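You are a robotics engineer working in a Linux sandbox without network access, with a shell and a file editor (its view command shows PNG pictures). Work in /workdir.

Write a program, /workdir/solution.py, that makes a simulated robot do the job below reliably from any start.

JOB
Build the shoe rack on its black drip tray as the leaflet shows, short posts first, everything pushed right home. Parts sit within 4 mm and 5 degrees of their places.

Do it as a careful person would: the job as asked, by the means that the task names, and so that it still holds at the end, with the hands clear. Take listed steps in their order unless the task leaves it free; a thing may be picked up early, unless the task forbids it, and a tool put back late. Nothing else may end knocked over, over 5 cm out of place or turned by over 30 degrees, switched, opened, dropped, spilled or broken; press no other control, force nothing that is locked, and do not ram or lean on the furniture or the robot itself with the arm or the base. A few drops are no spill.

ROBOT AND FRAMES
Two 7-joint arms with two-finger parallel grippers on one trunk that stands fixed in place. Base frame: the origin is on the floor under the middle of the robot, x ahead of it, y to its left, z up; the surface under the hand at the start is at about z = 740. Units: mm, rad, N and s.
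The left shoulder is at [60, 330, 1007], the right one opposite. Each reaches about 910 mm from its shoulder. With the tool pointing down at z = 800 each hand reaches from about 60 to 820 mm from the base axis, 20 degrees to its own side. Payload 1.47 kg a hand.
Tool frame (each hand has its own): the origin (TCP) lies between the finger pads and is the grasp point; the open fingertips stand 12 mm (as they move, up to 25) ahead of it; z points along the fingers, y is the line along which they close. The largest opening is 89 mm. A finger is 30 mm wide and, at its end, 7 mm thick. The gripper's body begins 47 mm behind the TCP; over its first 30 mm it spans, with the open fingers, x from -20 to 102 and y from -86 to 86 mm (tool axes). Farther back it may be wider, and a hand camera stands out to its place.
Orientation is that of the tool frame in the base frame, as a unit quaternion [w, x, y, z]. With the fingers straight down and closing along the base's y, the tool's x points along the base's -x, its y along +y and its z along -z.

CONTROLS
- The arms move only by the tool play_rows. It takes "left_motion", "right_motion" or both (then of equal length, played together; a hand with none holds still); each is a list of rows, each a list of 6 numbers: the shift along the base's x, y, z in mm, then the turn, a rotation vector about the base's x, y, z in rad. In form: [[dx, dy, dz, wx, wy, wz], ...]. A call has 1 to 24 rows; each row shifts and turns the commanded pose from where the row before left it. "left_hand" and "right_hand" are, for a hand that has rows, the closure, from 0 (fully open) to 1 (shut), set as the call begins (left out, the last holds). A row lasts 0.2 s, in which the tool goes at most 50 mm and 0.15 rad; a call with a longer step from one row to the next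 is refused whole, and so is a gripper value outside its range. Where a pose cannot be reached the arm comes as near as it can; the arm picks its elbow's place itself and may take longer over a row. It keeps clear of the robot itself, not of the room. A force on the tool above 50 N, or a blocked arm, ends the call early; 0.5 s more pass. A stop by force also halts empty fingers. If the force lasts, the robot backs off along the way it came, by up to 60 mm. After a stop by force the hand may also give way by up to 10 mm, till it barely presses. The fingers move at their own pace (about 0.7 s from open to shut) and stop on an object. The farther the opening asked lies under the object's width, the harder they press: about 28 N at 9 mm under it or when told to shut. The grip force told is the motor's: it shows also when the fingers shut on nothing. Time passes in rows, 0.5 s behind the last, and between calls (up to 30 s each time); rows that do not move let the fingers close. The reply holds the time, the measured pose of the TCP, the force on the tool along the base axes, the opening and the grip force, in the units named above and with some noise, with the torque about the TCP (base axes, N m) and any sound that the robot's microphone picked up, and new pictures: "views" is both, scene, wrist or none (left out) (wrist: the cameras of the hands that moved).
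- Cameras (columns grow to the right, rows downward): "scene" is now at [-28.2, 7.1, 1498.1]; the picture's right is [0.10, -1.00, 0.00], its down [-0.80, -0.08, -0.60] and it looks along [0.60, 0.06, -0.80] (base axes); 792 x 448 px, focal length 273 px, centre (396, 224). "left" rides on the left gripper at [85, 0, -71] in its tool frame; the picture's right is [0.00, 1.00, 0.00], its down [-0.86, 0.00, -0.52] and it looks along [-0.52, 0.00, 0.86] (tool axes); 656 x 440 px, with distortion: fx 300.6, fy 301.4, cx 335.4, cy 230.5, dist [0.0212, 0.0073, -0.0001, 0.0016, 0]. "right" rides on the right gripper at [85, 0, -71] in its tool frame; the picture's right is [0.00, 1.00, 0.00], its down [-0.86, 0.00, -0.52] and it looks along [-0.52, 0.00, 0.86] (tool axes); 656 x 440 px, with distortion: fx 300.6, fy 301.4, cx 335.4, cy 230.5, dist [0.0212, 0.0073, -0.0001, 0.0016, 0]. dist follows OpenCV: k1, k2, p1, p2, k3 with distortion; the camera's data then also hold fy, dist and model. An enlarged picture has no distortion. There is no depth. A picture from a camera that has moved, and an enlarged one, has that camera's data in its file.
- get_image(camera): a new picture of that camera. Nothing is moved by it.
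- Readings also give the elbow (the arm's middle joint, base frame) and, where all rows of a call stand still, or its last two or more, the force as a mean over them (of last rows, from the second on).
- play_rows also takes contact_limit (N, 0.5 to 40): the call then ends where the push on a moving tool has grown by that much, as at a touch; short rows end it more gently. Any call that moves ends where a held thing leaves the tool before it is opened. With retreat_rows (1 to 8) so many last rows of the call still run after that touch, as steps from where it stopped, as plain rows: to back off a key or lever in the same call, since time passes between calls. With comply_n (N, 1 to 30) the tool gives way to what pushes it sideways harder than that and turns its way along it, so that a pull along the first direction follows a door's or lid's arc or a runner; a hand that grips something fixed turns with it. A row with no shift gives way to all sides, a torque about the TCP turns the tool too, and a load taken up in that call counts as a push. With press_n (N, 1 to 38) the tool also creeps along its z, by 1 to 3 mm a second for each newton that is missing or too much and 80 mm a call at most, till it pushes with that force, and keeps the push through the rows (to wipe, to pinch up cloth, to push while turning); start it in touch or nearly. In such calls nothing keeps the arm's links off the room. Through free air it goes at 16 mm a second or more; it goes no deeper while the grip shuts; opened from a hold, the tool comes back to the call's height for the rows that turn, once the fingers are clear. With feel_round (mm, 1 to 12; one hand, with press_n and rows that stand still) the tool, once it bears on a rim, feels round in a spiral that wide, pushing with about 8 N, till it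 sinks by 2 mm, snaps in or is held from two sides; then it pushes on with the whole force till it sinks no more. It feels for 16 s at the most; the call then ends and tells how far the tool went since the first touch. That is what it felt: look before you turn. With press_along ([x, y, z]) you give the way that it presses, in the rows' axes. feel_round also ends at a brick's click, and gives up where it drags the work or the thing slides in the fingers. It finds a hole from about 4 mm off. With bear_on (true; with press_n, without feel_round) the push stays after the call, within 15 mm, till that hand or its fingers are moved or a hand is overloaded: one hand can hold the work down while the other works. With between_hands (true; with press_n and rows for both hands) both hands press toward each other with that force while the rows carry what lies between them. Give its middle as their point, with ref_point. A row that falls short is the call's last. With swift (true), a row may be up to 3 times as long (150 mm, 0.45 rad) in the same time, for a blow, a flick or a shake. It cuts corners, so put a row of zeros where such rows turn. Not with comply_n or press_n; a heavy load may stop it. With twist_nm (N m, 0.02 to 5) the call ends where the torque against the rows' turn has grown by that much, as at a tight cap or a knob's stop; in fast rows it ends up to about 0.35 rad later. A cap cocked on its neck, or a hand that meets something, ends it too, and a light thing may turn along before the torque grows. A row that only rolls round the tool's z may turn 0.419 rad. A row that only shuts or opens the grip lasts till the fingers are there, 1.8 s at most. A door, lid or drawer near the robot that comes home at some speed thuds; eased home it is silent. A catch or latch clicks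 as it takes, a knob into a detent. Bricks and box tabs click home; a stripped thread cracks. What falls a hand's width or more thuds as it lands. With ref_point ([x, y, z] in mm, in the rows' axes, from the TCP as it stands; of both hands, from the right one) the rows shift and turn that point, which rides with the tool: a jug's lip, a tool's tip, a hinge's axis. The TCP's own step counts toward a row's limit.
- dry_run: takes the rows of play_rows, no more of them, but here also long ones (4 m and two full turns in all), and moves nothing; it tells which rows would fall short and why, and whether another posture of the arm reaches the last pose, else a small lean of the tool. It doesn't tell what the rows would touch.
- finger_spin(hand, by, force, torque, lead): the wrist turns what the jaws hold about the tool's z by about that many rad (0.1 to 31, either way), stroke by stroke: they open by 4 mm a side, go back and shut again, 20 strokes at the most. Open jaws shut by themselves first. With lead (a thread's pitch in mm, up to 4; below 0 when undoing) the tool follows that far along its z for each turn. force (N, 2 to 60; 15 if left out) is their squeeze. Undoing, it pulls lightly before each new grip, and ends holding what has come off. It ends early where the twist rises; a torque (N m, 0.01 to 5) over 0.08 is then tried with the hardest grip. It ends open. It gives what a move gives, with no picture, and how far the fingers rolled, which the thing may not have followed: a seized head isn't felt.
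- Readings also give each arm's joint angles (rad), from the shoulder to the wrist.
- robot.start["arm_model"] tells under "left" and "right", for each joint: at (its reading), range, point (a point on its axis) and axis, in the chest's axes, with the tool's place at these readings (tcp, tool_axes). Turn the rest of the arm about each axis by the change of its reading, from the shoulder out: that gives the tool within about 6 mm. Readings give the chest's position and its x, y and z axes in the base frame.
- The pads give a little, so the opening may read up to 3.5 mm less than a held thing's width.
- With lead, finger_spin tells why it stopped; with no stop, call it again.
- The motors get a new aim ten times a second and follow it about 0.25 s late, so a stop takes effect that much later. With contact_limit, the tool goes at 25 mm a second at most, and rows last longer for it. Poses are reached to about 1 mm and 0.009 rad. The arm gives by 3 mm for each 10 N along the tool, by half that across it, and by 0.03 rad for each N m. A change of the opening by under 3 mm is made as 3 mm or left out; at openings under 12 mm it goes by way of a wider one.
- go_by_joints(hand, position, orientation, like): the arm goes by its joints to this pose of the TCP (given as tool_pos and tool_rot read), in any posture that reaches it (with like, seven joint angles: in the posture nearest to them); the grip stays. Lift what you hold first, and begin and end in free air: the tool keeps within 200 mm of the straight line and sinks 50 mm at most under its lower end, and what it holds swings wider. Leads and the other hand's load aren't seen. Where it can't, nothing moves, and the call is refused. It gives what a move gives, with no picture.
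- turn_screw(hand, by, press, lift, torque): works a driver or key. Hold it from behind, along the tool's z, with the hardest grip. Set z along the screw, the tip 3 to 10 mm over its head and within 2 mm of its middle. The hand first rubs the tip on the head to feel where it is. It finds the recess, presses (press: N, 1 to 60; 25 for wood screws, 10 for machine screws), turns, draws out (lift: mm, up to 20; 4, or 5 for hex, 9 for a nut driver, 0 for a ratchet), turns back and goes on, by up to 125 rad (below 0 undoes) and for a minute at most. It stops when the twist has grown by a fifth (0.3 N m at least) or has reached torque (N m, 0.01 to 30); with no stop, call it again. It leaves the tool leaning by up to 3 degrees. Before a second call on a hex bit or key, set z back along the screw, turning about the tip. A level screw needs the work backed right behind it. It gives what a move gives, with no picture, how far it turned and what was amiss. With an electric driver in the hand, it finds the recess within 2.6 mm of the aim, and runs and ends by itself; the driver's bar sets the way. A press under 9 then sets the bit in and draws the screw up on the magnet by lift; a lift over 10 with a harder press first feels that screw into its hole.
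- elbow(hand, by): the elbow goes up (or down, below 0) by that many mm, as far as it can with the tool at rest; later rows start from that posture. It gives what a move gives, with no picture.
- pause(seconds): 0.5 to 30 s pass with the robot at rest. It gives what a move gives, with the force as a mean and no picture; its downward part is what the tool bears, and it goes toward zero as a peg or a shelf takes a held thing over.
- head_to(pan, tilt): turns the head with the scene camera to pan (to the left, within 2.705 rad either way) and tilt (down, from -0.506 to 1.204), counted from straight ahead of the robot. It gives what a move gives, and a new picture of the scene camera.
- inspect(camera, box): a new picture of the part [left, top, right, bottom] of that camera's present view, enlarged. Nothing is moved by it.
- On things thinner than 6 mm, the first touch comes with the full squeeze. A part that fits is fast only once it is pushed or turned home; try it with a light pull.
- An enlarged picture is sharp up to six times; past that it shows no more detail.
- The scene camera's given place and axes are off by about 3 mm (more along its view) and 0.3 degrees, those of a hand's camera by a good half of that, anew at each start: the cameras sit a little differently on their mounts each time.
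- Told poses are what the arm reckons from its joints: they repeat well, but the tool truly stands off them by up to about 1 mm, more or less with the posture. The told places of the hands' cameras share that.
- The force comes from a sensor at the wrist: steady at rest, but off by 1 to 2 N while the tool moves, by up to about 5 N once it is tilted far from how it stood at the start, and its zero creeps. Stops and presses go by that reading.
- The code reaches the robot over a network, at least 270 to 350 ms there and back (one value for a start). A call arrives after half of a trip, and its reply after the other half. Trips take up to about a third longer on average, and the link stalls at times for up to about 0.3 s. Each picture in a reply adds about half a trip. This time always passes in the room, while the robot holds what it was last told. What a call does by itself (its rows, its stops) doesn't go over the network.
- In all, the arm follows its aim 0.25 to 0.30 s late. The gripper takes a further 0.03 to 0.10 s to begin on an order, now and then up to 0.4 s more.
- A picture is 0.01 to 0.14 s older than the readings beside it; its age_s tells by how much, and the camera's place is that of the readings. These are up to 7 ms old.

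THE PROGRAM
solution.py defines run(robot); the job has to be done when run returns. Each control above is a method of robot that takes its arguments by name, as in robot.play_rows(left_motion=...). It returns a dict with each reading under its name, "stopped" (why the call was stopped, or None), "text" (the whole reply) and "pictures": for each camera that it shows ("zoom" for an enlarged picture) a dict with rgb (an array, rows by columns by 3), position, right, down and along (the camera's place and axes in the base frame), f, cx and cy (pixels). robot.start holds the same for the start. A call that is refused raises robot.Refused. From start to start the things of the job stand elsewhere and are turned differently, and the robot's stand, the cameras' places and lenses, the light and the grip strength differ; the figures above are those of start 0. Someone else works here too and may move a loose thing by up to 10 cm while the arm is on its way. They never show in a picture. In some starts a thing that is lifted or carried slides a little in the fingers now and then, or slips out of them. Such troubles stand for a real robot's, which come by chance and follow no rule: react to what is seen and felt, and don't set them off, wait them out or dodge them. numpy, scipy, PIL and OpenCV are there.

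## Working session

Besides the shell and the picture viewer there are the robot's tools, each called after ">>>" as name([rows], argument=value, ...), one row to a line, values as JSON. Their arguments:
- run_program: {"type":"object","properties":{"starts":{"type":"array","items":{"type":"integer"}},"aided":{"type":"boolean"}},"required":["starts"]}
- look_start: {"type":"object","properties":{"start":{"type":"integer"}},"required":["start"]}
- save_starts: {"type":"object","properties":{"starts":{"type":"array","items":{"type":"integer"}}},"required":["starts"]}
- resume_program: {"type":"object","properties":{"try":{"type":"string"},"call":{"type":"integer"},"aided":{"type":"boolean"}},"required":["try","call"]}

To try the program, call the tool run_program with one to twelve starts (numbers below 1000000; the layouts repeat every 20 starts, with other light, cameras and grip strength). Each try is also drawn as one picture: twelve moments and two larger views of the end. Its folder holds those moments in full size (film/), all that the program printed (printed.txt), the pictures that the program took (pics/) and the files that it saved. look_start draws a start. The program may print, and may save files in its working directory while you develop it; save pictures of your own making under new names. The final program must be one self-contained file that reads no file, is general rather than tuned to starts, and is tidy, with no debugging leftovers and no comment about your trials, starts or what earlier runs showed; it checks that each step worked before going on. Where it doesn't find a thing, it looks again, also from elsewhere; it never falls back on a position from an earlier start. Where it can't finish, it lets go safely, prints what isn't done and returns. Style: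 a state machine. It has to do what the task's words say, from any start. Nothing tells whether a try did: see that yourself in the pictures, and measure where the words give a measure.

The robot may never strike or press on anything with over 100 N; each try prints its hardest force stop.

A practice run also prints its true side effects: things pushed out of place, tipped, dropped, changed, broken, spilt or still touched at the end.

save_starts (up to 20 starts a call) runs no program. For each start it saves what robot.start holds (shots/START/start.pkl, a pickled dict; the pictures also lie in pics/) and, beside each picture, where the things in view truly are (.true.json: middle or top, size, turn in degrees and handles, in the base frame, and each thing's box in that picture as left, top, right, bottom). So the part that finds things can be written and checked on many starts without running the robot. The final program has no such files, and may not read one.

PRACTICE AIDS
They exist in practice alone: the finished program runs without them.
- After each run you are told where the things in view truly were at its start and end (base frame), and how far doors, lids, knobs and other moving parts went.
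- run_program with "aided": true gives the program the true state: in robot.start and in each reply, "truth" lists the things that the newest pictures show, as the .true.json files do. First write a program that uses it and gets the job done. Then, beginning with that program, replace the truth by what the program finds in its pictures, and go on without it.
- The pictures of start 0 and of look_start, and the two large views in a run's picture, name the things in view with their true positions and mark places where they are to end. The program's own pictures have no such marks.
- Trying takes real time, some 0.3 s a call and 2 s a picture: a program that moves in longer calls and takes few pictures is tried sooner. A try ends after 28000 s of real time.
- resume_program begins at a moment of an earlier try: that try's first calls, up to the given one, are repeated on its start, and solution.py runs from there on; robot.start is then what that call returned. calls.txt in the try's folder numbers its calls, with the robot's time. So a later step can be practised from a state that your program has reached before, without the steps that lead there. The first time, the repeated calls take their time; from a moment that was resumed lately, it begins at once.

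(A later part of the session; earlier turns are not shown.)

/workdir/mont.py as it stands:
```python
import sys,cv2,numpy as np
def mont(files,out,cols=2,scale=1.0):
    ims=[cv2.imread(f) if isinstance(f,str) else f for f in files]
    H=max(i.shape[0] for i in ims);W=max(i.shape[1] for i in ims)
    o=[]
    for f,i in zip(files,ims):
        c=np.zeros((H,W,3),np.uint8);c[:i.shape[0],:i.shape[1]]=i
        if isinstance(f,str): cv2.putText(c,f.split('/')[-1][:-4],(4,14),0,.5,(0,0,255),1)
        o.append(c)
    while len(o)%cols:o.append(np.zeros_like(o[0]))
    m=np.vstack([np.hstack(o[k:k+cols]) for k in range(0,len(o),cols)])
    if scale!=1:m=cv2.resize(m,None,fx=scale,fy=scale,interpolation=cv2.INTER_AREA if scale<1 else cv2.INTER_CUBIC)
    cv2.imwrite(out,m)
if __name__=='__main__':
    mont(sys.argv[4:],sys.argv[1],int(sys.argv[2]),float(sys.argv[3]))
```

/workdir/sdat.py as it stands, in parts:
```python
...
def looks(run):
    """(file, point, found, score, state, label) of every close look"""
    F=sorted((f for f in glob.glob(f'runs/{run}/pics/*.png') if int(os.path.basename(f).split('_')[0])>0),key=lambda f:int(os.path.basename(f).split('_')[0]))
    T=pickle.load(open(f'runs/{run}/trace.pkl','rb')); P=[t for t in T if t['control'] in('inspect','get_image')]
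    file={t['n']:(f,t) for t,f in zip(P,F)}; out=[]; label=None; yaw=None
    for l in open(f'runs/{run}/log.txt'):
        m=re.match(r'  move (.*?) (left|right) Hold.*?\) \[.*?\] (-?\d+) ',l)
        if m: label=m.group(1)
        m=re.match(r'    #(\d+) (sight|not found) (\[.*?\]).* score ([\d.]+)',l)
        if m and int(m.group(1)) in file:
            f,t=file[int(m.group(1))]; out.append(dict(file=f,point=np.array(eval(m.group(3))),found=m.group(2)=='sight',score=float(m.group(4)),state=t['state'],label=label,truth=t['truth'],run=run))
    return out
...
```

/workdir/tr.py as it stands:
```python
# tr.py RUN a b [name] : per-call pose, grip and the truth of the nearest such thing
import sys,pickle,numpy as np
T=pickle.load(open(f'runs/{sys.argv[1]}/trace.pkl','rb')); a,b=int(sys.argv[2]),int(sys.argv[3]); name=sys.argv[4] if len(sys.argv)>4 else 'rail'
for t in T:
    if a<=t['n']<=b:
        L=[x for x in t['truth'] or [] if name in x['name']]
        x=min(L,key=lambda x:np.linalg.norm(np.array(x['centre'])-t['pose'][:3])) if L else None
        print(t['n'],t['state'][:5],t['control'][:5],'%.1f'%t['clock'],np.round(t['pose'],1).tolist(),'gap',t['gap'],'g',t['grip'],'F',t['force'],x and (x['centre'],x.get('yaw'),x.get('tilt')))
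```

>>> run_program(starts=[600,602,606,607,608,609,611,612,615,616,617,619], aided=true)

```text
start 600: the program ran to its end; ended at 1495 s after 806 calls; force stops 0; side effects: none; picture: runs/027_start600/film.png
truly, at the start (base frame, mm): rack drip tray middle [579.0, 95.0, 754.0], turned -92.0 degrees; short post middle [371.0, 180.0, 775.0], turned -91.0 degrees; short post middle [370.0, 135.0, 775.0], turned -91.0 degrees; short post middle [369.0, 91.0, 775.0], turned -91.0 degrees; short post middle [368.0, 46.0, 775.0], turned -91.0 degrees; side rail middle [535.0, 351.0, 762.0], turned -86.0 degrees; side rail middle [624.0, 427.0, 762.0], turned -86.0 degrees; shelf tube middle [570.0, -181.0, 760.0], turned 11.0 degrees; shelf tube middle [579.0, -224.0, 760.0], turned 11.0 degrees; shelf tube middle [587.0, -266.0, 760.0], turned 11.0 degrees; long post middle [375.0, 358.0, 815.0], turned -91.0 degrees; long post middle [374.0, 313.0, 815.0], turned -91.0 degrees; long post middle [373.0, 269.0, 815.0], turned -91.0 degrees; long post middle [372.0, 224.0, 815.0], turned -91.0 degrees; side rail middle [494.0, 492.0, 762.0], turned -92.0 degrees; side rail middle [575.0, 609.0, 762.0], turned -128.0 degrees
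truly, at the end (base frame, mm): rack drip tray middle [579.0, 94.0, 754.0], turned -92.0 degrees; short post middle [486.0, 257.0, 779.0], turned 163.0 degrees; short post middle [475.0, -63.0, 779.0], turned -168.0 degrees; side rail middle [573.0, -62.0, 816.0], turned 88.0 degrees; side rail middle [584.0, 248.0, 816.0], turned -92.0 degrees; shelf tube middle [519.0, 94.0, 820.0], turned 88.0 degrees; shelf tube middle [518.0, 94.0, 974.0], turned 88.0 degrees; shelf tube middle [578.0, 92.0, 974.0], turned 88.0 degrees; long post middle [475.0, -64.0, 893.0], turned -79.0 degrees; long post middle [486.0, 256.0, 893.0], turned -33.0 degrees; long post middle [682.0, 249.0, 893.0], turned -17.0 degrees; long post middle [671.0, -70.0, 893.0], turned -48.0 degrees; side rail middle [584.0, 247.0, 970.0], turned -92.0 degrees; side rail middle [573.0, -62.0, 970.0], turned 88.0 degrees; shelf tube middle [638.0, 90.0, 974.0], turned 88.0 degrees; shelf tube middle [578.0, 93.0, 820.0], turned 88.0 degrees
fetch: the fingers met something above the side rail
fetch: nothing is to be seen where expected at [355. 497. 784.]
The rack is built.
clock 1494.9 calls 806

start 602: the program ran to its end; ended at 1267 s after 666 calls; force stops 0; side effects: none; picture: runs/027_start602/film.png
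truly, at the start (base frame, mm): rack drip tray middle [486.0, 169.0, 754.0], turned -95.0 degrees; short post middle [294.0, 212.0, 775.0], turned -94.0 degrees; short post middle [291.0, 167.0, 775.0], turned -94.0 degrees; short post middle [288.0, 123.0, 775.0], turned -94.0 degrees; short post middle [284.0, 79.0, 775.0], turned -94.0 degrees; side rail middle [482.0, 395.0, 762.0], turned -90.0 degrees; side rail middle [645.0, 456.0, 762.0], turned -88.0 degrees; shelf tube middle [481.0, -112.0, 760.0], turned -24.0 degrees; shelf tube middle [463.0, -151.0, 760.0], turned -24.0 degrees; shelf tube middle [446.0, -190.0, 760.0], turned -24.0 degrees; long post middle [307.0, 389.0, 815.0], turned -94.0 degrees; long post middle [303.0, 345.0, 815.0], turned -94.0 degrees; long post middle [300.0, 301.0, 815.0], turned -94.0 degrees; long post middle [297.0, 256.0, 815.0], turned -94.0 degrees; side rail middle [438.0, 515.0, 762.0], turned 90.0 degrees; side rail middle [506.0, 642.0, 762.0], turned -62.0 degrees
truly, at the end (base frame, mm): rack drip tray middle [486.0, 170.0, 754.0], turned -95.0 degrees; short post middle [373.0, 20.0, 779.0], turned 153.0 degrees; short post middle [403.0, 339.0, 779.0], turned 4.0 degrees; short post middle [598.0, 321.0, 779.0], turned -26.0 degrees; side rail middle [500.0, 325.0, 816.0], turned -95.0 degrees; side rail middle [471.0, 16.0, 816.0], turned 85.0 degrees; shelf tube middle [545.0, 166.0, 820.0], turned -95.0 degrees; shelf tube middle [486.0, 172.0, 820.0], turned 85.0 degrees; shelf tube middle [426.0, 177.0, 820.0], turned 85.0 degrees; long post middle [568.0, 2.0, 893.0], turned -54.0 degrees; long post middle [598.0, 321.0, 893.0], turned -25.0 degrees; long post middle [373.0, 20.0, 893.0],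 turned -55.0 degrees; long post middle [403.0, 340.0, 893.0], turned 6.0 degrees; side rail middle [471.0, 17.0, 970.0], turned 85.0 degrees; side rail middle [500.0, 326.0, 970.0], turned -96.0 degrees; shelf tube middle [545.0, 165.0, 974.0], turned 85.0 degrees
The rack is built.
clock 1267.0 calls 666

start 606: the program ran to its end; ended at 1309 s after 713 calls; force stops 0; side effects: none; picture: runs/027_start606/film.png
truly, at the start (base frame, mm): rack drip tray middle [592.0, 162.0, 754.0], turned -90.0 degrees; short post middle [394.0, 292.0, 775.0], turned -84.0 degrees; short post middle [398.0, 248.0, 775.0], turned -84.0 degrees; short post middle [403.0, 204.0, 775.0], turned -84.0 degrees; short post middle [407.0, 160.0, 775.0], turned -84.0 degrees; side rail middle [627.0, 393.0, 762.0], turned -84.0 degrees; side rail middle [599.0, 462.0, 762.0], turned -88.0 degrees; shelf tube middle [498.0, -96.0, 760.0], turned 11.0 degrees; shelf tube middle [506.0, -139.0, 760.0], turned 11.0 degrees; shelf tube middle [514.0, -181.0, 760.0], turned 11.0 degrees; long post middle [376.0, 469.0, 815.0], turned -84.0 degrees; long post middle [380.0, 425.0, 815.0], turned -84.0 degrees; long post middle [385.0, 381.0, 815.0], turned -84.0 degrees; long post middle [389.0, 337.0, 815.0], turned -84.0 degrees; side rail middle [529.0, 548.0, 762.0], turned -83.0 degrees; side rail middle [476.0, 657.0, 762.0], turned -79.0 degrees
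truly, at the end (base frame, mm): rack drip tray middle [593.0, 163.0, 754.0], turned -90.0 degrees; short post middle [495.0, 322.0, 779.0], turned 170.0 degrees; side rail middle [593.0, 318.0, 816.0], turned -90.0 degrees; side rail middle [594.0, 8.0, 816.0], turned 90.0 degrees; shelf tube middle [653.0, 164.0, 820.0], turned -90.0 degrees; shelf tube middle [593.0, 164.0, 820.0], turned 90.0 degrees; shelf tube middle [653.0, 163.0, 974.0], turned -90.0 degrees; long post middle [692.0, 4.0, 893.0], turned -69.0 degrees; long post middle [496.0, 3.0, 893.0], turned -69.0 degrees; long post middle [495.0, 323.0, 893.0], turned -47.0 degrees; long post middle [691.0, 323.0, 893.0], turned -24.0 degrees; side rail middle [594.0, 9.0, 970.0], turned 90.0 degrees; side rail middle [593.0, 319.0, 970.0], turned -90.0 degrees; shelf tube middle [533.0, 163.0, 974.0], turned 90.0 degrees; shelf tube middle [594.0, 164.0, 974.0], turned 90.0 degrees; shelf tube middle [533.0, 163.0, 820.0], turned 90.0 degrees
fetch: nothing is to be seen where expected at [723. 408. 784.]
The rack is built.
clock 1308.9 calls 713

start 607: the program ran to its end; ended at 1415 s after 731 calls; force stops 0; side effects: none; picture: runs/027_start607/film.png
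truly, at the start (base frame, mm): rack drip tray middle [658.0, 167.0, 754.0], turned -96.0 degrees; short post middle [437.0, 159.0, 775.0], turned -98.0 degrees; short post middle [431.0, 115.0, 775.0], turned -98.0 degrees; short post middle [424.0, 71.0, 775.0], turned -98.0 degrees; short post middle [418.0, 27.0, 775.0], turned -98.0 degrees; side rail middle [625.0, 399.0, 762.0], turned -87.0 degrees; side rail middle [669.0, 462.0, 762.0], turned -89.0 degrees; shelf tube middle [658.0, -115.0, 760.0], turned -6.0 degrees; shelf tube middle [654.0, -158.0, 760.0], turned -6.0 degrees; shelf tube middle [650.0, -200.0, 760.0], turned -6.0 degrees; long post middle [463.0, 335.0, 815.0], turned -98.0 degrees; long post middle [456.0, 291.0, 815.0], turned -98.0 degrees; long post middle [450.0, 247.0, 815.0], turned -98.0 degrees; long post middle [443.0, 203.0, 815.0], turned -98.0 degrees; side rail middle [684.0, 566.0, 762.0], turned -79.0 degrees; side rail middle [502.0, 706.0, 762.0], turned 86.0 degrees
truly, at the end (base frame, mm): rack drip tray middle [661.0, 167.0, 754.0], turned -96.0 degrees; short post middle [581.0, 337.0, 779.0], turned 167.0 degrees; short post middle [546.0, 19.0, 779.0], turned -119.0 degrees; side rail middle [644.0, 13.0, 816.0], turned 84.0 degrees; side rail middle [678.0, 321.0, 816.0], turned -96.0 degrees; shelf tube middle [721.0, 161.0, 820.0], turned -96.0 degrees; shelf tube middle [602.0, 175.0, 974.0], turned 84.0 degrees; shelf tube middle [661.0, 167.0, 974.0], turned 84.0 degrees; long post middle [741.0, -2.0, 893.0], turned -45.0 degrees; long post middle [776.0, 315.0, 893.0], turned -30.0 degrees; long post middle [546.0, 19.0, 893.0], turned -75.0 degrees; long post middle [581.0, 337.0, 893.0], turned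 -74.0 degrees; side rail middle [678.0, 321.0, 970.0], turned -97.0 degrees; side rail middle [644.0, 13.0, 970.0], turned 84.0 degrees; shelf tube middle [721.0, 161.0, 974.0], turned 84.0 degrees; shelf tube middle [601.0, 174.0, 820.0], turned 84.0 degrees
seat: the side rail does not go into its seat
The rack is built.
clock 1414.7 calls 731

start 608: the program ran to its end; ended at 1450 s after 756 calls; force stops 0; side effects: none; picture: runs/027_start608/film.png
truly, at the start (base frame, mm): rack drip tray middle [635.0, 88.0, 754.0], turned -91.0 degrees; short post middle [381.0, 155.0, 775.0], turned -89.0 degrees; short post middle [382.0, 110.0, 775.0], turned -89.0 degrees; short post middle [383.0, 66.0, 775.0], turned -89.0 degrees; short post middle [383.0, 21.0, 775.0], turned -89.0 degrees; side rail middle [604.0, 322.0, 762.0], turned -96.0 degrees; side rail middle [588.0, 416.0, 762.0], turned -92.0 degrees; shelf tube middle [622.0, -171.0, 760.0], turned 9.0 degrees; shelf tube middle [629.0, -214.0, 760.0], turned 9.0 degrees; shelf tube middle [636.0, -256.0, 760.0], turned 9.0 degrees; long post middle [379.0, 333.0, 815.0], turned -89.0 degrees; long post middle [380.0, 288.0, 815.0], turned -89.0 degrees; long post middle [380.0, 244.0, 815.0], turned -89.0 degrees; long post middle [381.0, 199.0, 815.0], turned -89.0 degrees; side rail middle [601.0, 475.0, 762.0], turned -90.0 degrees; side rail middle [546.0, 590.0, 762.0], turned -127.0 degrees
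truly, at the end (base frame, mm): rack drip tray middle [638.0, 88.0, 754.0], turned -91.0 degrees; short post middle [542.0, 249.0, 779.0], turned 156.0 degrees; short post middle [539.0, -71.0, 779.0], turned -103.0 degrees; side rail middle [637.0, -68.0, 816.0], turned 89.0 degrees; side rail middle [640.0, 242.0, 970.0], turned -91.0 degrees; shelf tube middle [579.0, 88.0, 820.0], turned 89.0 degrees; shelf tube middle [579.0, 88.0, 974.0], turned 89.0 degrees; shelf tube middle [639.0, 87.0, 974.0], turned 89.0 degrees; long post middle [735.0, -73.0, 893.0], turned -60.0 degrees; long post middle [539.0, -72.0, 893.0], turned -69.0 degrees; long post middle [542.0, 248.0, 893.0], turned -63.0 degrees; long post middle [738.0, 246.0, 893.0], turned -15.0 degrees; side rail middle [640.0, 243.0, 816.0], turned -91.0 degrees; side rail middle [637.0, -68.0, 970.0], turned 90.0 degrees; shelf tube middle [698.0, 86.0, 974.0], turned 89.0 degrees; shelf tube middle [639.0, 87.0, 820.0], turned 89.0 degrees
fetch: the part slipped out of the fingers
aim: the part slipped out of the fingers
The rack is built.
clock 1449.5 calls 756

start 609: the program ran to its end; ended at 1179 s after 643 calls; force stops 0; side effects: none; picture: runs/027_start609/film.png
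truly, at the start (base frame, mm): rack drip tray middle [645.0, 98.0, 754.0], turned -94.0 degrees; short post middle [422.0, 121.0, 775.0], turned -90.0 degrees; short post middle [422.0, 76.0, 775.0], turned -90.0 degrees; short post middle [422.0, 32.0, 775.0], turned -90.0 degrees; short post middle [422.0, -13.0, 775.0], turned -90.0 degrees; side rail middle [686.0, 338.0, 762.0], turned 81.0 degrees; side rail middle [671.0, 459.0, 762.0], turned 79.0 degrees; shelf tube middle [608.0, -149.0, 760.0], turned 2.0 degrees; shelf tube middle [609.0, -192.0, 760.0], turned 2.0 degrees; shelf tube middle [611.0, -235.0, 760.0], turned 2.0 degrees; long post middle [422.0, 299.0, 815.0], turned -90.0 degrees; long post middle [422.0, 254.0, 815.0], turned -90.0 degrees; long post middle [422.0, 210.0, 815.0], turned -90.0 degrees; long post middle [422.0, 165.0, 815.0], turned -90.0 degrees; side rail middle [654.0, 645.0, 762.0], turned -96.0 degrees; side rail middle [672.0, 565.0, 762.0], turned -88.0 degrees
truly, at the end (base frame, mm): rack drip tray middle [645.0, 99.0, 754.0], turned -94.0 degrees; short post middle [558.0, 266.0, 779.0], turned 162.0 degrees; short post middle [536.0, -54.0, 779.0], turned -109.0 degrees; side rail middle [634.0, -56.0, 816.0], turned 86.0 degrees; side rail middle [634.0, -55.0, 970.0], turned 86.0 degrees; shelf tube middle [585.0, 104.0, 974.0], turned 86.0 degrees; shelf tube middle [645.0, 100.0, 974.0], turned 86.0 degrees; shelf tube middle [704.0, 94.0, 974.0], turned 86.0 degrees; long post middle [536.0, -53.0, 893.0], turned -79.0 degrees; long post middle [558.0, 266.0, 893.0], turned -65.0 degrees; long post middle [754.0, 252.0, 893.0], turned -19.0 degrees; side rail middle [656.0, 254.0, 970.0], turned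 -95.0 degrees; side rail middle [656.0, 254.0, 816.0], turned -94.0 degrees; shelf tube middle [585.0, 104.0, 820.0], turned 86.0 degrees; shelf tube middle [645.0, 100.0, 820.0], turned 86.0 degrees; shelf tube middle [705.0, 96.0, 820.0], turned 86.0 degrees
The rack is built.
clock 1178.4 calls 643

start 611: the program ran to its end; ended at 1257 s after 678 calls; force stops 0; side effects: none; picture: runs/027_start611/film.png
truly, at the start (base frame, mm): rack drip tray middle [590.0, 40.0, 754.0], turned -88.0 degrees; short post middle [400.0, 95.0, 775.0], turned -85.0 degrees; short post middle [404.0, 50.0, 775.0], turned -85.0 degrees; short post middle [408.0, 6.0, 775.0], turned -85.0 degrees; short post middle [412.0, -38.0, 775.0], turned -85.0 degrees; side rail middle [600.0, 276.0, 762.0], turned -81.0 degrees; side rail middle [591.0, 346.0, 762.0], turned -90.0 degrees; shelf tube middle [580.0, -201.0, 760.0], turned -5.0 degrees; shelf tube middle [577.0, -243.0, 760.0], turned -5.0 degrees; shelf tube middle [573.0, -286.0, 760.0], turned -5.0 degrees; long post middle [384.0, 272.0, 815.0], turned -85.0 degrees; long post middle [388.0, 228.0, 815.0], turned -85.0 degrees; long post middle [392.0, 183.0, 815.0], turned -85.0 degrees; long post middle [396.0, 139.0, 815.0], turned -85.0 degrees; side rail middle [601.0, 449.0, 762.0], turned -82.0 degrees; side rail middle [676.0, 565.0, 762.0], turned -102.0 degrees
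truly, at the end (base frame, mm): rack drip tray middle [590.0, 39.0, 754.0], turned -87.0 degrees; short post middle [485.0, 195.0, 779.0], turned 127.0 degrees; short post middle [498.0, -125.0, 779.0], turned -110.0 degrees; short post middle [694.0, -117.0, 779.0], turned -110.0 degrees; side rail middle [596.0, -116.0, 816.0], turned 93.0 degrees; side rail middle [595.0, -117.0, 970.0], turned 93.0 degrees; shelf tube middle [529.0, 37.0, 820.0], turned 92.0 degrees; shelf tube middle [648.0, 41.0, 974.0], turned 92.0 degrees; shelf tube middle [529.0, 36.0, 974.0], turned 92.0 degrees; long post middle [484.0, 194.0, 893.0], turned -38.0 degrees; long post middle [498.0, -126.0, 893.0], turned -67.0 degrees; long post middle [680.0, 202.0, 893.0], turned -37.0 degrees; long post middle [694.0, -117.0, 893.0], turned -127.0 degrees; side rail middle [583.0, 194.0, 816.0], turned -88.0 degrees; side rail middle [582.0, 193.0, 970.0], turned -88.0 degrees; shelf tube middle [589.0, 39.0, 974.0], turned 92.0 degrees
fetch: nothing is to be seen where expected at [688. 350. 784.]
The rack is built.
clock 1256.7 calls 678

start 612: the program ran to its end; ended at 1254 s after 678 calls; force stops 0; side effects: none; picture: runs/027_start612/film.png
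truly, at the start (base frame, mm): rack drip tray middle [670.0, 11.0, 754.0], turned -87.0 degrees; short post middle [468.0, 104.0, 775.0], turned -88.0 degrees; short post middle [470.0, 60.0, 775.0], turned -88.0 degrees; short post middle [472.0, 15.0, 775.0], turned -88.0 degrees; short post middle [473.0, -29.0, 775.0], turned -88.0 degrees; side rail middle [655.0, 246.0, 762.0], turned -86.0 degrees; side rail middle [631.0, 314.0, 762.0], turned -88.0 degrees; shelf tube middle [676.0, -277.0, 760.0], turned 18.0 degrees; shelf tube middle [689.0, -318.0, 760.0], turned 18.0 degrees; shelf tube middle [702.0, -359.0, 760.0], turned 18.0 degrees; long post middle [461.0, 282.0, 815.0], turned -88.0 degrees; long post middle [462.0, 238.0, 815.0], turned -88.0 degrees; long post middle [464.0, 193.0, 815.0], turned -88.0 degrees; long post middle [466.0, 149.0, 815.0], turned -88.0 degrees; side rail middle [631.0, 385.0, 762.0], turned -87.0 degrees; side rail middle [556.0, 513.0, 762.0], turned -129.0 degrees
truly, at the end (base frame, mm): rack drip tray middle [669.0, 10.0, 754.0], turned -87.0 degrees; short post middle [564.0, 165.0, 779.0], turned 155.0 degrees; short post middle [578.0, -154.0, 779.0], turned -116.0 degrees; side rail middle [662.0, 165.0, 816.0], turned -87.0 degrees; side rail middle [662.0, 165.0, 970.0], turned -88.0 degrees; shelf tube middle [729.0, 13.0, 820.0], turned 93.0 degrees; shelf tube middle [669.0, 10.0, 820.0], turned 93.0 degrees; shelf tube middle [729.0, 13.0, 974.0], turned 93.0 degrees; long post middle [760.0, 174.0, 893.0], turned -40.0 degrees; long post middle [578.0, -154.0, 893.0], turned -86.0 degrees; long post middle [564.0, 166.0, 893.0], turned -85.0 degrees; long post middle [774.0, -145.0, 893.0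], turned -131.0 degrees; side rail middle [676.0, -145.0, 970.0], turned 93.0 degrees; side rail middle [676.0, -145.0, 816.0], turned 93.0 degrees; shelf tube middle [669.0, 11.0, 974.0], turned 93.0 degrees; shelf tube middle [609.0, 8.0, 974.0], turned 93.0 degrees
The rack is built.
clock 1253.5 calls 678

start 615: the program ran to its end; ended at 1278 s after 706 calls; force stops 0; side effects: none; picture: runs/027_start615/film.png
truly, at the start (base frame, mm): rack drip tray middle [582.0, 102.0, 754.0], turned -89.0 degrees; short post middle [394.0, 178.0, 775.0], turned -91.0 degrees; short post middle [393.0, 134.0, 775.0], turned -91.0 degrees; short post middle [392.0, 89.0, 775.0], turned -91.0 degrees; short post middle [392.0, 45.0, 775.0], turned -91.0 degrees; side rail middle [587.0, 343.0, 762.0], turned -91.0 degrees; side rail middle [595.0, 415.0, 762.0], turned -89.0 degrees; shelf tube middle [582.0, -155.0, 760.0], turned -3.0 degrees; shelf tube middle [580.0, -198.0, 760.0], turned -3.0 degrees; shelf tube middle [577.0, -241.0, 760.0], turned -3.0 degrees; long post middle [397.0, 356.0, 815.0], turned -91.0 degrees; long post middle [396.0, 312.0, 815.0], turned -91.0 degrees; long post middle [395.0, 267.0, 815.0], turned -91.0 degrees; long post middle [395.0, 223.0, 815.0], turned -91.0 degrees; side rail middle [526.0, 474.0, 762.0], turned -89.0 degrees; side rail middle [522.0, 615.0, 762.0], turned 51.0 degrees
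truly, at the end (base frame, mm): rack drip tray middle [585.0, 102.0, 754.0], turned -90.0 degrees; short post middle [487.0, 261.0, 779.0], turned 133.0 degrees; short post middle [683.0, 262.0, 779.0], turned -107.0 degrees; short post middle [488.0, -58.0, 779.0], turned -107.0 degrees; side rail middle [585.0, 257.0, 816.0], turned -90.0 degrees; side rail middle [585.0, 257.0, 970.0], turned -90.0 degrees; shelf tube middle [526.0, 101.0, 820.0], turned 90.0 degrees; shelf tube middle [526.0, 101.0, 974.0], turned 90.0 degrees; shelf tube middle [585.0, 101.0, 974.0], turned 90.0 degrees; long post middle [683.0, 262.0, 893.0], turned -46.0 degrees; long post middle [488.0, -59.0, 893.0], turned -91.0 degrees; long post middle [487.0, 261.0, 893.0], turned -45.0 degrees; long post middle [684.0, -57.0, 893.0], turned -45.0 degrees; side rail middle [586.0, -53.0, 970.0], turned 91.0 degrees; side rail middle [586.0, -53.0, 816.0], turned 90.0 degrees; shelf tube middle [645.0, 102.0, 974.0], turned 90.0 degrees
fetch: nothing is to be seen where expected at [442. 674. 784.]
The rack is built.
clock 1277.4 calls 706

start 616: the program ran to its end; ended at 1201 s after 657 calls; force stops 0; side effects: none; picture: runs/027_start616/film.png
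truly, at the start (base frame, mm): rack drip tray middle [586.0, 95.0, 754.0], turned -88.0 degrees; short post middle [336.0, 69.0, 775.0], turned -84.0 degrees; short post middle [340.0, 25.0, 775.0], turned -84.0 degrees; short post middle [345.0, -20.0, 775.0], turned -84.0 degrees; short post middle [350.0, -64.0, 775.0], turned -84.0 degrees; side rail middle [572.0, 339.0, 762.0], turned -101.0 degrees; side rail middle [516.0, 425.0, 762.0], turned -89.0 degrees; shelf tube middle [465.0, -156.0, 760.0], turned 8.0 degrees; shelf tube middle [471.0, -199.0, 760.0], turned 8.0 degrees; shelf tube middle [477.0, -241.0, 760.0], turned 8.0 degrees; long post middle [317.0, 246.0, 815.0], turned -84.0 degrees; long post middle [322.0, 202.0, 815.0], turned -84.0 degrees; long post middle [326.0, 157.0, 815.0], turned -84.0 degrees; long post middle [331.0, 113.0, 815.0], turned -84.0 degrees; side rail middle [543.0, 497.0, 762.0], turned -79.0 degrees; side rail middle [477.0, 644.0, 762.0], turned -113.0 degrees
truly, at the end (base frame, mm): rack drip tray middle [585.0, 94.0, 754.0], turned -88.0 degrees; short post middle [482.0, 252.0, 779.0], turned 172.0 degrees; short post middle [492.0, -68.0, 779.0], turned -95.0 degrees; side rail middle [590.0, -60.0, 816.0], turned 92.0 degrees; side rail middle [581.0, 250.0, 816.0], turned -88.0 degrees; shelf tube middle [525.0, 95.0, 974.0], turned 92.0 degrees; shelf tube middle [585.0, 96.0, 974.0], turned 92.0 degrees; shelf tube middle [645.0, 97.0, 974.0], turned 92.0 degrees; long post middle [688.0, -62.0, 893.0], turned -22.0 degrees; long post middle [492.0, -68.0, 893.0], turned -38.0 degrees; long post middle [483.0, 253.0, 893.0], turned -7.0 degrees; long post middle [678.0, 257.0, 893.0], turned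 -7.0 degrees; side rail middle [581.0, 250.0, 970.0], turned -89.0 degrees; side rail middle [590.0, -60.0, 970.0], turned 92.0 degrees; shelf tube middle [526.0, 93.0, 820.0], turned 92.0 degrees; shelf tube middle [585.0, 95.0, 820.0], turned 92.0 degrees
The rack is built.
clock 1201.2 calls 657

start 617: the program ran to its end; ended at 1277 s after 654 calls; force stops 0; side effects: none; picture: runs/027_start617/film.png
truly, at the start (base frame, mm): rack drip tray middle [499.0, 63.0, 754.0], turned -83.0 degrees; short post middle [275.0, 124.0, 775.0], turned -89.0 degrees; short post middle [275.0, 79.0, 775.0], turned -89.0 degrees; short post middle [276.0, 35.0, 775.0], turned -89.0 degrees; short post middle [277.0, -10.0, 775.0], turned -89.0 degrees; side rail middle [487.0, 304.0, 762.0], turned -90.0 degrees; side rail middle [303.0, 508.0, 762.0], turned 25.0 degrees; shelf tube middle [474.0, -222.0, 760.0], turned -17.0 degrees; shelf tube middle [461.0, -263.0, 760.0], turned -17.0 degrees; shelf tube middle [448.0, -304.0, 760.0], turned -17.0 degrees; long post middle [272.0, 302.0, 815.0], turned -89.0 degrees; long post middle [273.0, 257.0, 815.0], turned -89.0 degrees; long post middle [274.0, 213.0, 815.0], turned -89.0 degrees; long post middle [274.0, 168.0, 815.0], turned -89.0 degrees; side rail middle [510.0, 420.0, 762.0], turned -67.0 degrees; side rail middle [637.0, 547.0, 762.0], turned 71.0 degrees
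truly, at the end (base frame, mm): rack drip tray middle [499.0, 62.0, 754.0], turned -83.0 degrees; short post middle [384.0, 209.0, 779.0], turned -114.0 degrees; short post middle [420.0, -109.0, 779.0], turned -113.0 degrees; short post middle [579.0, 232.0, 779.0], turned -69.0 degrees; side rail middle [482.0, 215.0, 816.0], turned -83.0 degrees; side rail middle [517.0, -94.0, 970.0], turned 97.0 degrees; shelf tube middle [440.0, 54.0, 820.0], turned 96.0 degrees; shelf tube middle [560.0, 68.0, 974.0], turned 96.0 degrees; shelf tube middle [500.0, 61.0, 974.0], turned 96.0 degrees; long post middle [579.0, 231.0, 893.0], turned 8.0 degrees; long post middle [384.0, 209.0, 893.0], turned 6.0 degrees; long post middle [420.0, -110.0, 893.0], turned -113.0 degrees; long post middle [615.0, -86.0, 893.0], turned -128.0 degrees; side rail middle [482.0, 215.0, 970.0], turned -83.0 degrees; side rail middle [517.0, -93.0, 816.0], turned 97.0 degrees; shelf tube middle [440.0, 53.0, 974.0], turned 96.0 degrees
The rack is built.
clock 1276.7 calls 654

start 619: the program ran to its end; ended at 1212 s after 680 calls; force stops 0; side effects: none; picture: runs/027_start619/film.png
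truly, at the start (base frame, mm): rack drip tray middle [554.0, 10.0, 754.0], turned -77.0 degrees; short post middle [337.0, 58.0, 775.0], turned -90.0 degrees; short post middle [338.0, 13.0, 775.0], turned -90.0 degrees; short post middle [338.0, -31.0, 775.0], turned -90.0 degrees; short post middle [338.0, -76.0, 775.0], turned -90.0 degrees; side rail middle [595.0, 397.0, 762.0], turned -96.0 degrees; side rail middle [618.0, 487.0, 762.0], turned 103.0 degrees; shelf tube middle [421.0, -265.0, 760.0], turned 14.0 degrees; shelf tube middle [431.0, -306.0, 760.0], turned 14.0 degrees; shelf tube middle [442.0, -348.0, 760.0], turned 14.0 degrees; long post middle [337.0, 236.0, 815.0], turned -90.0 degrees; long post middle [337.0, 191.0, 815.0], turned -90.0 degrees; long post middle [337.0, 147.0, 815.0], turned -90.0 degrees; long post middle [337.0, 102.0, 815.0], turned -90.0 degrees; side rail middle [569.0, 257.0, 762.0], turned 88.0 degrees; side rail middle [352.0, 469.0, 762.0], turned -179.0 degrees
truly, at the end (base frame, mm): rack drip tray middle [554.0, 8.0, 754.0], turned -76.0 degrees; short post middle [421.0, 140.0, 779.0], turned 103.0 degrees; short post middle [612.0, 186.0, 779.0], turned 179.0 degrees; short post middle [497.0, -171.0, 779.0], turned -119.0 degrees; side rail middle [518.0, 158.0, 816.0], turned -76.0 degrees; side rail middle [591.0, -144.0, 816.0], turned 104.0 degrees; shelf tube middle [496.0, -7.0, 820.0], turned 104.0 degrees; shelf tube middle [612.0, 21.0, 974.0], turned 104.0 degrees; shelf tube middle [496.0, -8.0, 974.0], turned 104.0 degrees; long post middle [421.0, 139.0, 893.0], turned -31.0 degrees; long post middle [497.0, -172.0, 893.0], turned -137.0 degrees; long post middle [687.0, -125.0, 893.0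], turned -137.0 degrees; side rail middle [591.0, -144.0, 970.0], turned 104.0 degrees; side rail middle [518.0, 157.0, 970.0], turned -77.0 degrees; shelf tube middle [555.0, 7.0, 974.0], turned 104.0 degrees; shelf tube middle [555.0, 7.0, 820.0], turned 104.0 degrees
The rack is built.
clock 1212.1 calls 680
```

```bash
cd /workdir; cat fin.py; python3 fin.py runs/027_* | cut -c1-330; python3 mont.py tmp/f.png 4 0.5 runs/027_*/film/11_*
```

```text
# last known true pose of each built part relative to its nominal place in the tray's frame
import pickle,sys,numpy as np
exec(''.join(open(f'src/{n}.py').read() for n in('a_geometry','b_parts')))
SL=list(all_slots())
def rel(truth,tray):
    o={}
    for t in truth:
        c=np.array(t['centre'],float)
        if 'rail' in t['name']: c-=yawed((4.5,0,0),t['yaw'])
        p=yawed(c-tray.middle,-tray.yaw)
        for s in SL:
            if s.kind.name==t['name'] and np.abs(p-s.place).max()<25: o[s.label]=(p-s.place,t.get('tilt'),wrap(2*(t['yaw']-tray.yaw-90))/2)
    return o
def series(d):
    T=pickle.load(open(d+'/trace.pkl','rb')); tray=None
    for t in T:
        tr=t['truth'] or []
        for x in tr:
            if 'tray' in x['name']:
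                ps=[q for q in tr if q['name']=='short post']
                tray=Tray([*x['centre'][:2],740],x['yaw']+90)
        if tray: yield t,rel(tr,tray)
if __name__=='__main__':
  for d in sys.argv[1:]:
    last={}
    for t,o in series(d): last.update(o)
    print(d,' '.join(f"{''.join(w[0] for w in s.label.split())}:{last[s.label][0][0]:.0f},{last[s.label][0][1]:.0f},{last[s.label][0][2]:.0f}/{last[s.label][1] if s.kind is not Tube else ''}" for s in SL if s.label in last).replace('-0','0'))
runs/027_start600 frsp:0,-1,0/0 flsp:-1,-1,0/0 nrsp:0,-1,0/0 nlsp:-1,0,0/0 lrr:-1,-1,0/0 llr:0,-1,0/1 lnt:0,-2,0/ frlp:0,-1,0/0 fllp:0,-1,0/1 nrlp:0,-2,0/0 nllp:-1,-1,0/1 urr:-1,-1,0/0 ulr:0,-2,0/1 umt:-1,-2,0/ unt:-1,-2,0/
runs/027_start602 frsp:-2,0,0/0 flsp:0,0,0/0 nrsp:-1,1,0/0 nlsp:1,1,0/0 lrr:-2,1,0/0 llr:0,0,0/0 lft:-1,1,0/ lmt:0,2,0/ lnt:0,2,0/ frlp:-2,0,0/0 fllp:0,0,0/0 nrlp:-1,1,0/0 nllp:0,2,0/1 urr:-2,2,0/1 ulr:0,1,0/0
runs/027_start606 frsp:1,0,0/0 flsp:0,0,0/0 nrsp:1,-1,0/0 nlsp:0,-1,0/0 lrr:1,0,0/1 llr:0,0,0/0 lft:0,1,0/ lmt:0,1,0/ frlp:1,1,0/1 fllp:0,0,0/0 nrlp:1,0,0/0 nllp:0,0,0/1 urr:1,2,0/1 ulr:0,0,0/0 uft:0,0,0/
runs/027_start607 frsp:-1,-1,0/0 flsp:1,-1,0/0 nrsp:-1,1,0/0 nlsp:1,1,0/0 lrr:-1,1,0/0 llr:1,-1,0/0 lft:0,0,0/ frlp:-1,0,0/0 fllp:1,-1,0/0 nrlp:-1,1,0/0 nllp:1,1,0/0 urr:-1,1,0/1 ulr:1,-1,0/1 umt:0,0,0/ unt:0,2,0/
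runs/027_start608 frsp:2,1,0/0 flsp:-1,1,0/0 nrsp:2,-1,0/0 nlsp:-1,-1,0/0 lrr:2,0,0/0 llr:-1,0,0/0 lnt:1,-1,0/ frlp:2,1,0/0 fllp:-1,0,0/0 nrlp:2,-2,0/0 nllp:-1,-2,0/0 urr:2,0,0/0 ulr:-1,-1,0/1 umt:1,-1,0/ unt:1,-1,0/
runs/027_start609 frsp:-1,0,0/0 flsp:0,0,0/0 nrsp:0,0,0/0 nlsp:0,1,0/0 lrr:0,0,0/0 llr:0,0,0/0 frlp:0,0,0/0 fllp:0,0,0/0 nrlp:0,1,0/0 nllp:0,1,0/0 urr:0,1,0/1 ulr:0,0,0/1 uft:-1,-1,0/ umt:0,1,0/ unt:0,1,0/
runs/027_start611 frsp:-2,-1,0/0 flsp:0,-1,0/0 nrsp:-2,1,0/0 nlsp:1,1,0/0 lrr:-2,0,0/0 llr:1,0,0/0 lnt:-1,1,0/ frlp:-2,-1,0/0 fllp:0,-2,0/0 nrlp:-3,0,0/0 nllp:0,0,0/0 urr:-3,-1,0/0 ulr:0,-1,0/1 uft:-2,-1,0/ unt:-1,0,0/
runs/027_start612 frsp:-1,0,0/0 flsp:1,-1,0/0 nrsp:-1,1,0/0 nlsp:1,0,0/0 lrr:-1,0,0/0 llr:1,0,0/0 lft:0,0,0/ lmt:0,0,0/ frlp:-1,0,0/0 fllp:1,-1,0/0 nrlp:-1,1,0/0 nllp:1,1,0/1 urr:-1,0,0/0 ulr:1,0,0/0 uft:0,0,0/
runs/027_start615 frsp:1,0,0/0 flsp:0,0,0/0 nrsp:1,0,0/0 nlsp:0,-1,0/0 lrr:1,0,0/0 llr:0,0,0/0 lnt:1,-1,0/ frlp:1,1,0/0 fllp:0,0,0/0 nrlp:1,-1,0/0 nllp:0,-1,0/0 urr:1,1,0/0 ulr:0,0,0/1 umt:0,-1,0/ unt:1,-1,0/
runs/027_start616 frsp:-1,0,0/0 flsp:1,0,0/0 nrsp:-1,1,0/0 nlsp:1,1,0/0 lrr:0,1,0/0 llr:1,1,0/0 frlp:-1,1,0/0 fllp:1,0,0/0 nrlp:-1,1,0/0 nllp:2,2,0/0 urr:0,1,0/1 ulr:2,1,0/0 uft:0,1,0/ umt:0,2,0/ unt:0,3,0/
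runs/027_start617 frsp:-1,-1,0/0 flsp:2,-1,0/0 nrsp:-1,0,0/0 nlsp:2,0,0/0 lrr:-1,-1,0/0 llr:2,-2,0/0 lnt:0,-1,0/ frlp:-1,-1,0/0 fllp:2,-2,0/0 nrlp:-1,-1,0/1 nllp:2,0,0/0 urr:-1,-2,0/0 ulr:2,-2,0/1 uft:1,-1,0/ umt:1,-1,0/
runs/027_start619 frsp:-1,-1,0/0 flsp:1,-1,0/0 nrsp:-1,0,0/0 nlsp:1,0,0/0 lrr:-1,-1,0/0 llr:1,-1,0/0 lnt:0,-1,0/ frlp:-1,-1,0/0 fllp:1,-2,0/0 nrlp:-1,-1,0/1 nllp:1,-1,0/0 urr:-1,-1,0/0 ulr:1,-2,0/1 uft:-1,-1,0/ unt:0,-1,0/
```

View /workdir/tmp/f.png

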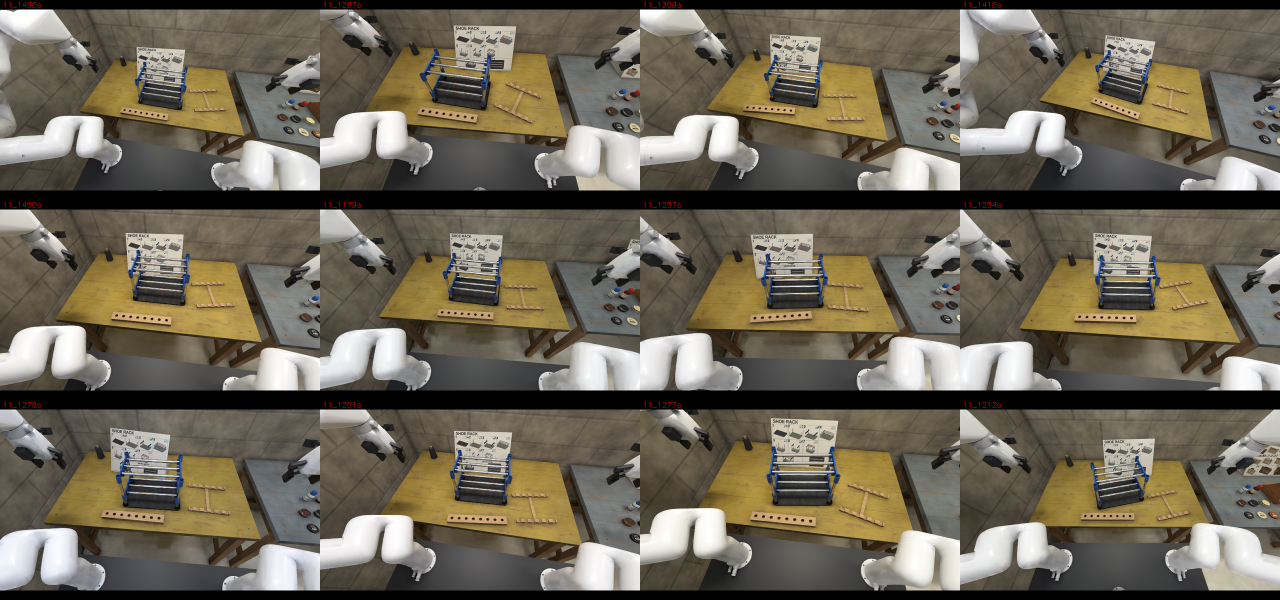

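```bash
cd /workdir && grep -n -B5 -A1 "TROUBLE" runs/027_start600/log.txt runs/027_start607/log.txt runs/027_start608/log.txt | sed 's/runs\/027_//; s/\/log.txt//' | cut -c1-190; grep -c "stand_up" runs/027_*/log.txt | grep -v ":0"; grep -c "nudge" runs/027_*/log.txt | grep -v ":0"
```

```text
start600-153-  move lower left rail left Hold(flip=180, tilt=12, offset=0, sag=0) [494.0, 496.0, 762.0] 177 Spin(turn=0, roll=0) -> [584.0, 252.5, 816.0] Spin(turn=0, roll=0) 0.4
start600-154-[417s #215] fetch
start600-155-    #219 sight [591.0, 491.8, 784.0] off [-0.9, 0.9] slant [0.01, -0.02] h 160 score 0.79 tilt 30 pic 61
start600-156-    #221 sight [395.2, 499.9, 784.0] off [-1.0, -1.2] slant [-0.0, -0.01] h 141 score 0.79 tilt 30 pic 62
start600-157-    #225 play_rows {'contact_limit': 6} -> z 790.6 xy [491.6, 488.1] F [-0.2, 0.5, -0.1] T [-0.06, -0.03, -0.03] gap 32.8 stop=stopped in row 6 (left hand): the force on the too
start600:158:  TROUBLE the fingers met something above the side rail
start600-159-  >> fetch: the fingers met something above the side rail
--
start600-374-  move upper right rail left Hold(flip=0, tilt=25, offset=0, sag=0) [452.0, 512.0, 762.0] 9 Spin(turn=0, roll=0) -> [573.1, -68.0, 970.0] Spin(turn=0, roll=0) 0.6
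start600-375-[946s #517] fetch
start600-376-    #520 elbow 50: [-7.1, 570.8, 1168.1] -> [-40.0, 517.9, 1215.9] moved [0.1, -0.5, 0.3, 0.0, -0.1, 0.1] 1.5s
start600-377-    #522 not found [355.2, 496.7, 784.0] score 0.12
start600-378-    #524 not found [355.2, 496.7, 784.0] score 0.16
start600:379:  TROUBLE nothing is to be seen where expected at [355. 497. 784.]
start600-380-  >> fetch: nothing is to be seen where expected at [355. 497. 784.]
--
start607-139-    #203 play_rows {'press_n': 8} -> z 855.4 xy [642.7, 18.6] F [-0.5, 1.3, 7.1] T [-0.15, -0.25, 0.01] gap 26.1 stop=None rows 12
start607-140-    #204 play_rows {'press_n': 8} -> z 855.3 xy [643.1, 18.6] F [0.2, 0.4, 6.8] T [-0.16, -0.13, 0.06] gap 26.1 stop=None rows 12
start607-141-    #205 TEXT the left tool went since the first touch: [-5.5, 0.2, -5.5] [-0.36, 1.257, 1.447, 1.536, -1.454, 1.33, -2.1]
start607-142-    #205 play_rows {'press_n': 8, 'feel_round': 4} -> z 849.7 xy [637.6, 18.9] F [-1.1, 0.3, -0.3] T [-0.19, -0.01, 0.05] gap 26.1 stop=stopped in row 3 (left hand): it sank and
start607-143-  height 18.4 pose off [-4.6, -0.6, 18.4, -1.1, -1.8, 0.6]
start607:144:  TROUBLE the side rail does not go into its seat
start607-145-  >> seat: the side rail does not go into its seat
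--
start608-301-  move near right long post left Hold(flip=0, tilt=22, offset=0, sag=0) [380.8, 288.0, 815.0] 0 Spin(turn=285, roll=0) -> [539.5, -71.9, 893.0] Spin(turn=300, roll=0) 0.7
start608-302-[804s #408] fetch
start608-303-    #411 elbow 35: [1.0, 576.9, 1162.1] -> [-30.9, 536.0, 1201.9] moved [-0.1, 0.0, 0.1, 0.1, 0.0, -0.0] 1.7s
start608-304-    #413 sight [380.9, 288.1, 890.0] off [0.1, 0.0] slant [0.0, -0.03] h 140 score 0.89 tilt 30 pic 103
start608-305-    #417 play_rows {'contact_limit': 6} -> z 872.4 xy [379.3, 291.5] F [-0.1, -0.5, 0.4] T [0.1, 0.01, 0.05] gap 28.1 stop=None rows 6
start608:306:  TROUBLE the part slipped out of the fingers
start608-307-  >> fetch: the part slipped out of the fingers
--
start608-399-    #555 sight [687.5, 416.7, 784.0] off [-0.4, 1.8] slant [0.04, -0.03] h 142 score 0.79 tilt 30 pic 140
start608-400-    #557 sight [491.9, 424.3, 784.0] off [-0.3, -0.8] slant [0.04, -0.01] h 140 score 0.78 tilt 30 pic 141
start608-401-    #561 play_rows {'contact_limit': 6} -> z 779.3 xy [586.2, 412.2] F [0.0, -0.2, 0.1] T [0.04, 0.03, 0.04] gap 33.1 stop=None rows 6
start608-402-  part was [589.7, 420.5, 762.0] 177.8 gap 25.9
start608-403-[1090s #563] aim
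start608:404:  TROUBLE the part slipped out of the fingers
start608-405-  >> aim: the part slipped out of the fingers
runs/027_start600/log.txt:1
```

```bash
cd /workdir && python3 tr.py 027_start600 221 228 rail | cut -c1-200; grep -n "side rail \[\|walls\|take\|stand_up" runs/027_start600/log.txt | cut -c1-170; python3 tr.py 027_start607 196 208 rail | cut -c1-200
```

```text
221 fetch inspe 429.7 [370.6, 527.1, 820.1, -48.0, 30.1, -0.0] gap 88.8 g None F None ([494.0, 492.0, 762.0], -92.0, 0)
222 fetch play_ 431.6 [370.9, 527.5, 820.0, -47.9, 30.0, -0.1] gap 32.8 g 0.1 F [-0.4, 0.1, -0.1] ([494.0, 492.0, 762.0], -92.0, 0)
223 fetch play_ 432.7 [370.6, 527.2, 830.8, -47.9, 29.8, -0.1] gap 32.8 g 0.1 F [-0.1, 0.1, -0.2] ([494.0, 492.0, 762.0], -92.0, 0)
224 fetch play_ 435.8 [491.7, 487.9, 830.3, -2.7, 12.4, -0.1] gap 32.8 g 0.0 F [-0.1, 0.2, 0.0] ([448.0, 534.0, 762.0], -91.0, 0)
225 fetch play_ 438.6 [491.6, 488.1, 790.6, -2.8, 12.4, -0.2] gap 32.8 g 0.0 F [-0.2, 0.5, -0.1] ([451.0, 522.0, 757.0], -81.0, 90)
226 surve play_ 439.7 [490.5, 487.9, 821.6, -2.8, 12.5, -0.2] gap 32.8 g 0.0 F [0.0, 0.0, -0.1] ([451.0, 522.0, 757.0], -81.0, 90)
227 surve play_ 441.1 [490.7, 487.9, 821.6, -2.8, 12.5, -0.2] gap 88.3 g 0.2 F [-0.2, 0.3, -0.1] ([451.0, 522.0, 757.0], -81.0, 90)
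228 surve play_ 444.0 [400.7, 479.8, 1119.9, 0.1, 9.9, -0.0] gap 88.3 g 0.0 F [-0.1, 0.3, -0.3] ([451.0, 522.0, 757.0], -81.0, 90)
3:   side rail [494.0, 496.0, 762.0] 177.0 0.89
4:   side rail [536.0, 354.0, 762.0] 183.0 0.88
5:   side rail [626.0, 430.0, 762.0] 183.0 0.86
6:   side rail [580.0, 614.0, 762.0] 141.0 0.69
162:   side rail [626.0, 430.0, 762.0] 183.0 0.87
163:   side rail [578.0, 614.0, 762.0] 141.0 0.76
164:   side rail [452.0, 512.0, 762.0] 9.0 0.63
383:   side rail [580.0, 614.0, 762.0] 141.0 0.67
384:   fallen side rail [450.0, 522.0, 757.0] 9.0 0.97
400:[1025s #557] stand_up
402:    #562 take_over right [461.0, 12.9, 1199.9, 125.0, 89.7, -0.0] ('side rail', [2.0, 0.0, -1.0], 89.0, {'tilt': 90}) [-0.2, 0.1, -0.9]
403:    #564 taken gap 44.0 ('side rail', [1.0, 0.0, -1.0], 83.0, {'tilt': 90}) [1.3, -0.7, -0.5] [0.04, 0.05, 0.15]
404:    #567 walls 0.75
405:    #569 walls 0.11
407:    #572 take_over left [398.1, 101.8, 1214.0, -55.0, 25.1, 0.2] ('side rail', [1.0, 0.0, -3.0], -146.0, {'tilt': 2}) [0.5, -1.7, -0.4]
408:    #574 taken gap 26.5 ('side rail', [4.0, 1.0, -3.0], -146.0, {'tilt': 2}) [-2.7, -0.8, -0.3] [-0.02, -0.06, -0.15]
415:   side rail [448.0, 530.0, 762.0] 189.0 0.89
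416:   side rail [580.0, 614.0, 762.0] 141.0 0.67
196 aim play_ 387.7 [640.1, -16.2, 897.6, -59.1, 3.1, -0.2] gap 26.1 g 27.6 F [-0.2, 0.7, -0.5] ([645.0, -15.0, 882.0], -149.0, 15)
197 aim play_ 392.5 [669.1, -1.0, 897.3, 39.0, 15.0, 0.0] gap 26.1 g 27.8 F [-0.2, 0.8, -0.4] ([670.0, 5.0, 877.0], -51.0, 29)
198 aim inspe 392.5 [669.1, -1.0, 897.3, 39.0, 15.0, 0.0] gap 26.1 g None F None ([670.0, 5.0, 877.0], -51.0, 29)
199 seat play_ 399.1 [653.8, 10.8, 886.8, -88.1, -0.3, -0.2] gap 26.1 g 28.2 F [0.0, 0.8, -0.7] ([658.0, 13.0, 866.0], -178.0, 13)
200 seat play_ 404.0 [641.7, 20.1, 886.6, -186.5, -12.0, 0.1] gap 26.1 g 28.2 F [-0.1, 0.7, -0.4] ([647.0, 16.0, 867.0], 83.0, 2)
201 seat play_ 406.6 [641.8, 19.4, 858.0, -186.5, -11.9, 0.1] gap 26.1 g 27.3 F [-0.1, 0.7, -0.5] ([647.0, 15.0, 839.0], 83.0, 1)
202 seat play_ 410.0 [642.7, 18.4, 855.4, -186.5, -12.6, 0.3] gap 26.1 g 27.7 F [-1.0, 1.4, 7.4] ([648.0, 14.0, 836.0], 83.0, 0)
203 seat play_ 413.3 [642.7, 18.6, 855.4, -186.5, -12.6, 0.4] gap 26.1 g 28.3 F [-0.5, 1.3, 7.1] ([648.0, 14.0, 836.0], 83.0, 1)
204 seat play_ 416.6 [643.1, 18.6, 855.3, -186.4, -12.6, 0.5] gap 26.1 g 27.8 F [0.2, 0.4, 6.8] ([648.0, 14.0, 836.0], 83.0, 1)
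205 seat play_ 423.3 [637.6, 18.9, 849.7, -187.7, -13.8, 0.6] gap 26.1 g 28.3 F [-1.1, 0.3, -0.3] ([643.0, 14.0, 831.0], 82.0, 3)
206 put_b play_ 424.6 [638.0, 18.4, 874.4, -187.7, -13.7, 0.6] gap 26.1 g 27.4 F [-0.1, 0.7, -0.4] ([643.0, 14.0, 855.0], 82.0, 3)
207 put_b play_ 430.4 [650.6, 314.0, 873.1, -41.9, -12.4, 0.4] gap 26.1 g 27.9 F [0.3, 0.7, -0.5] ([649.0, 322.0, 854.0], -132.0, 2)
208 put_b play_ 433.5 [627.4, 396.4, 873.0, 2.5, -11.8, -0.1] gap 26.1 g 28.1 F [0.3, 0.8, -0.6] ([622.0, 401.0, 854.0], -88.0, 1)
```

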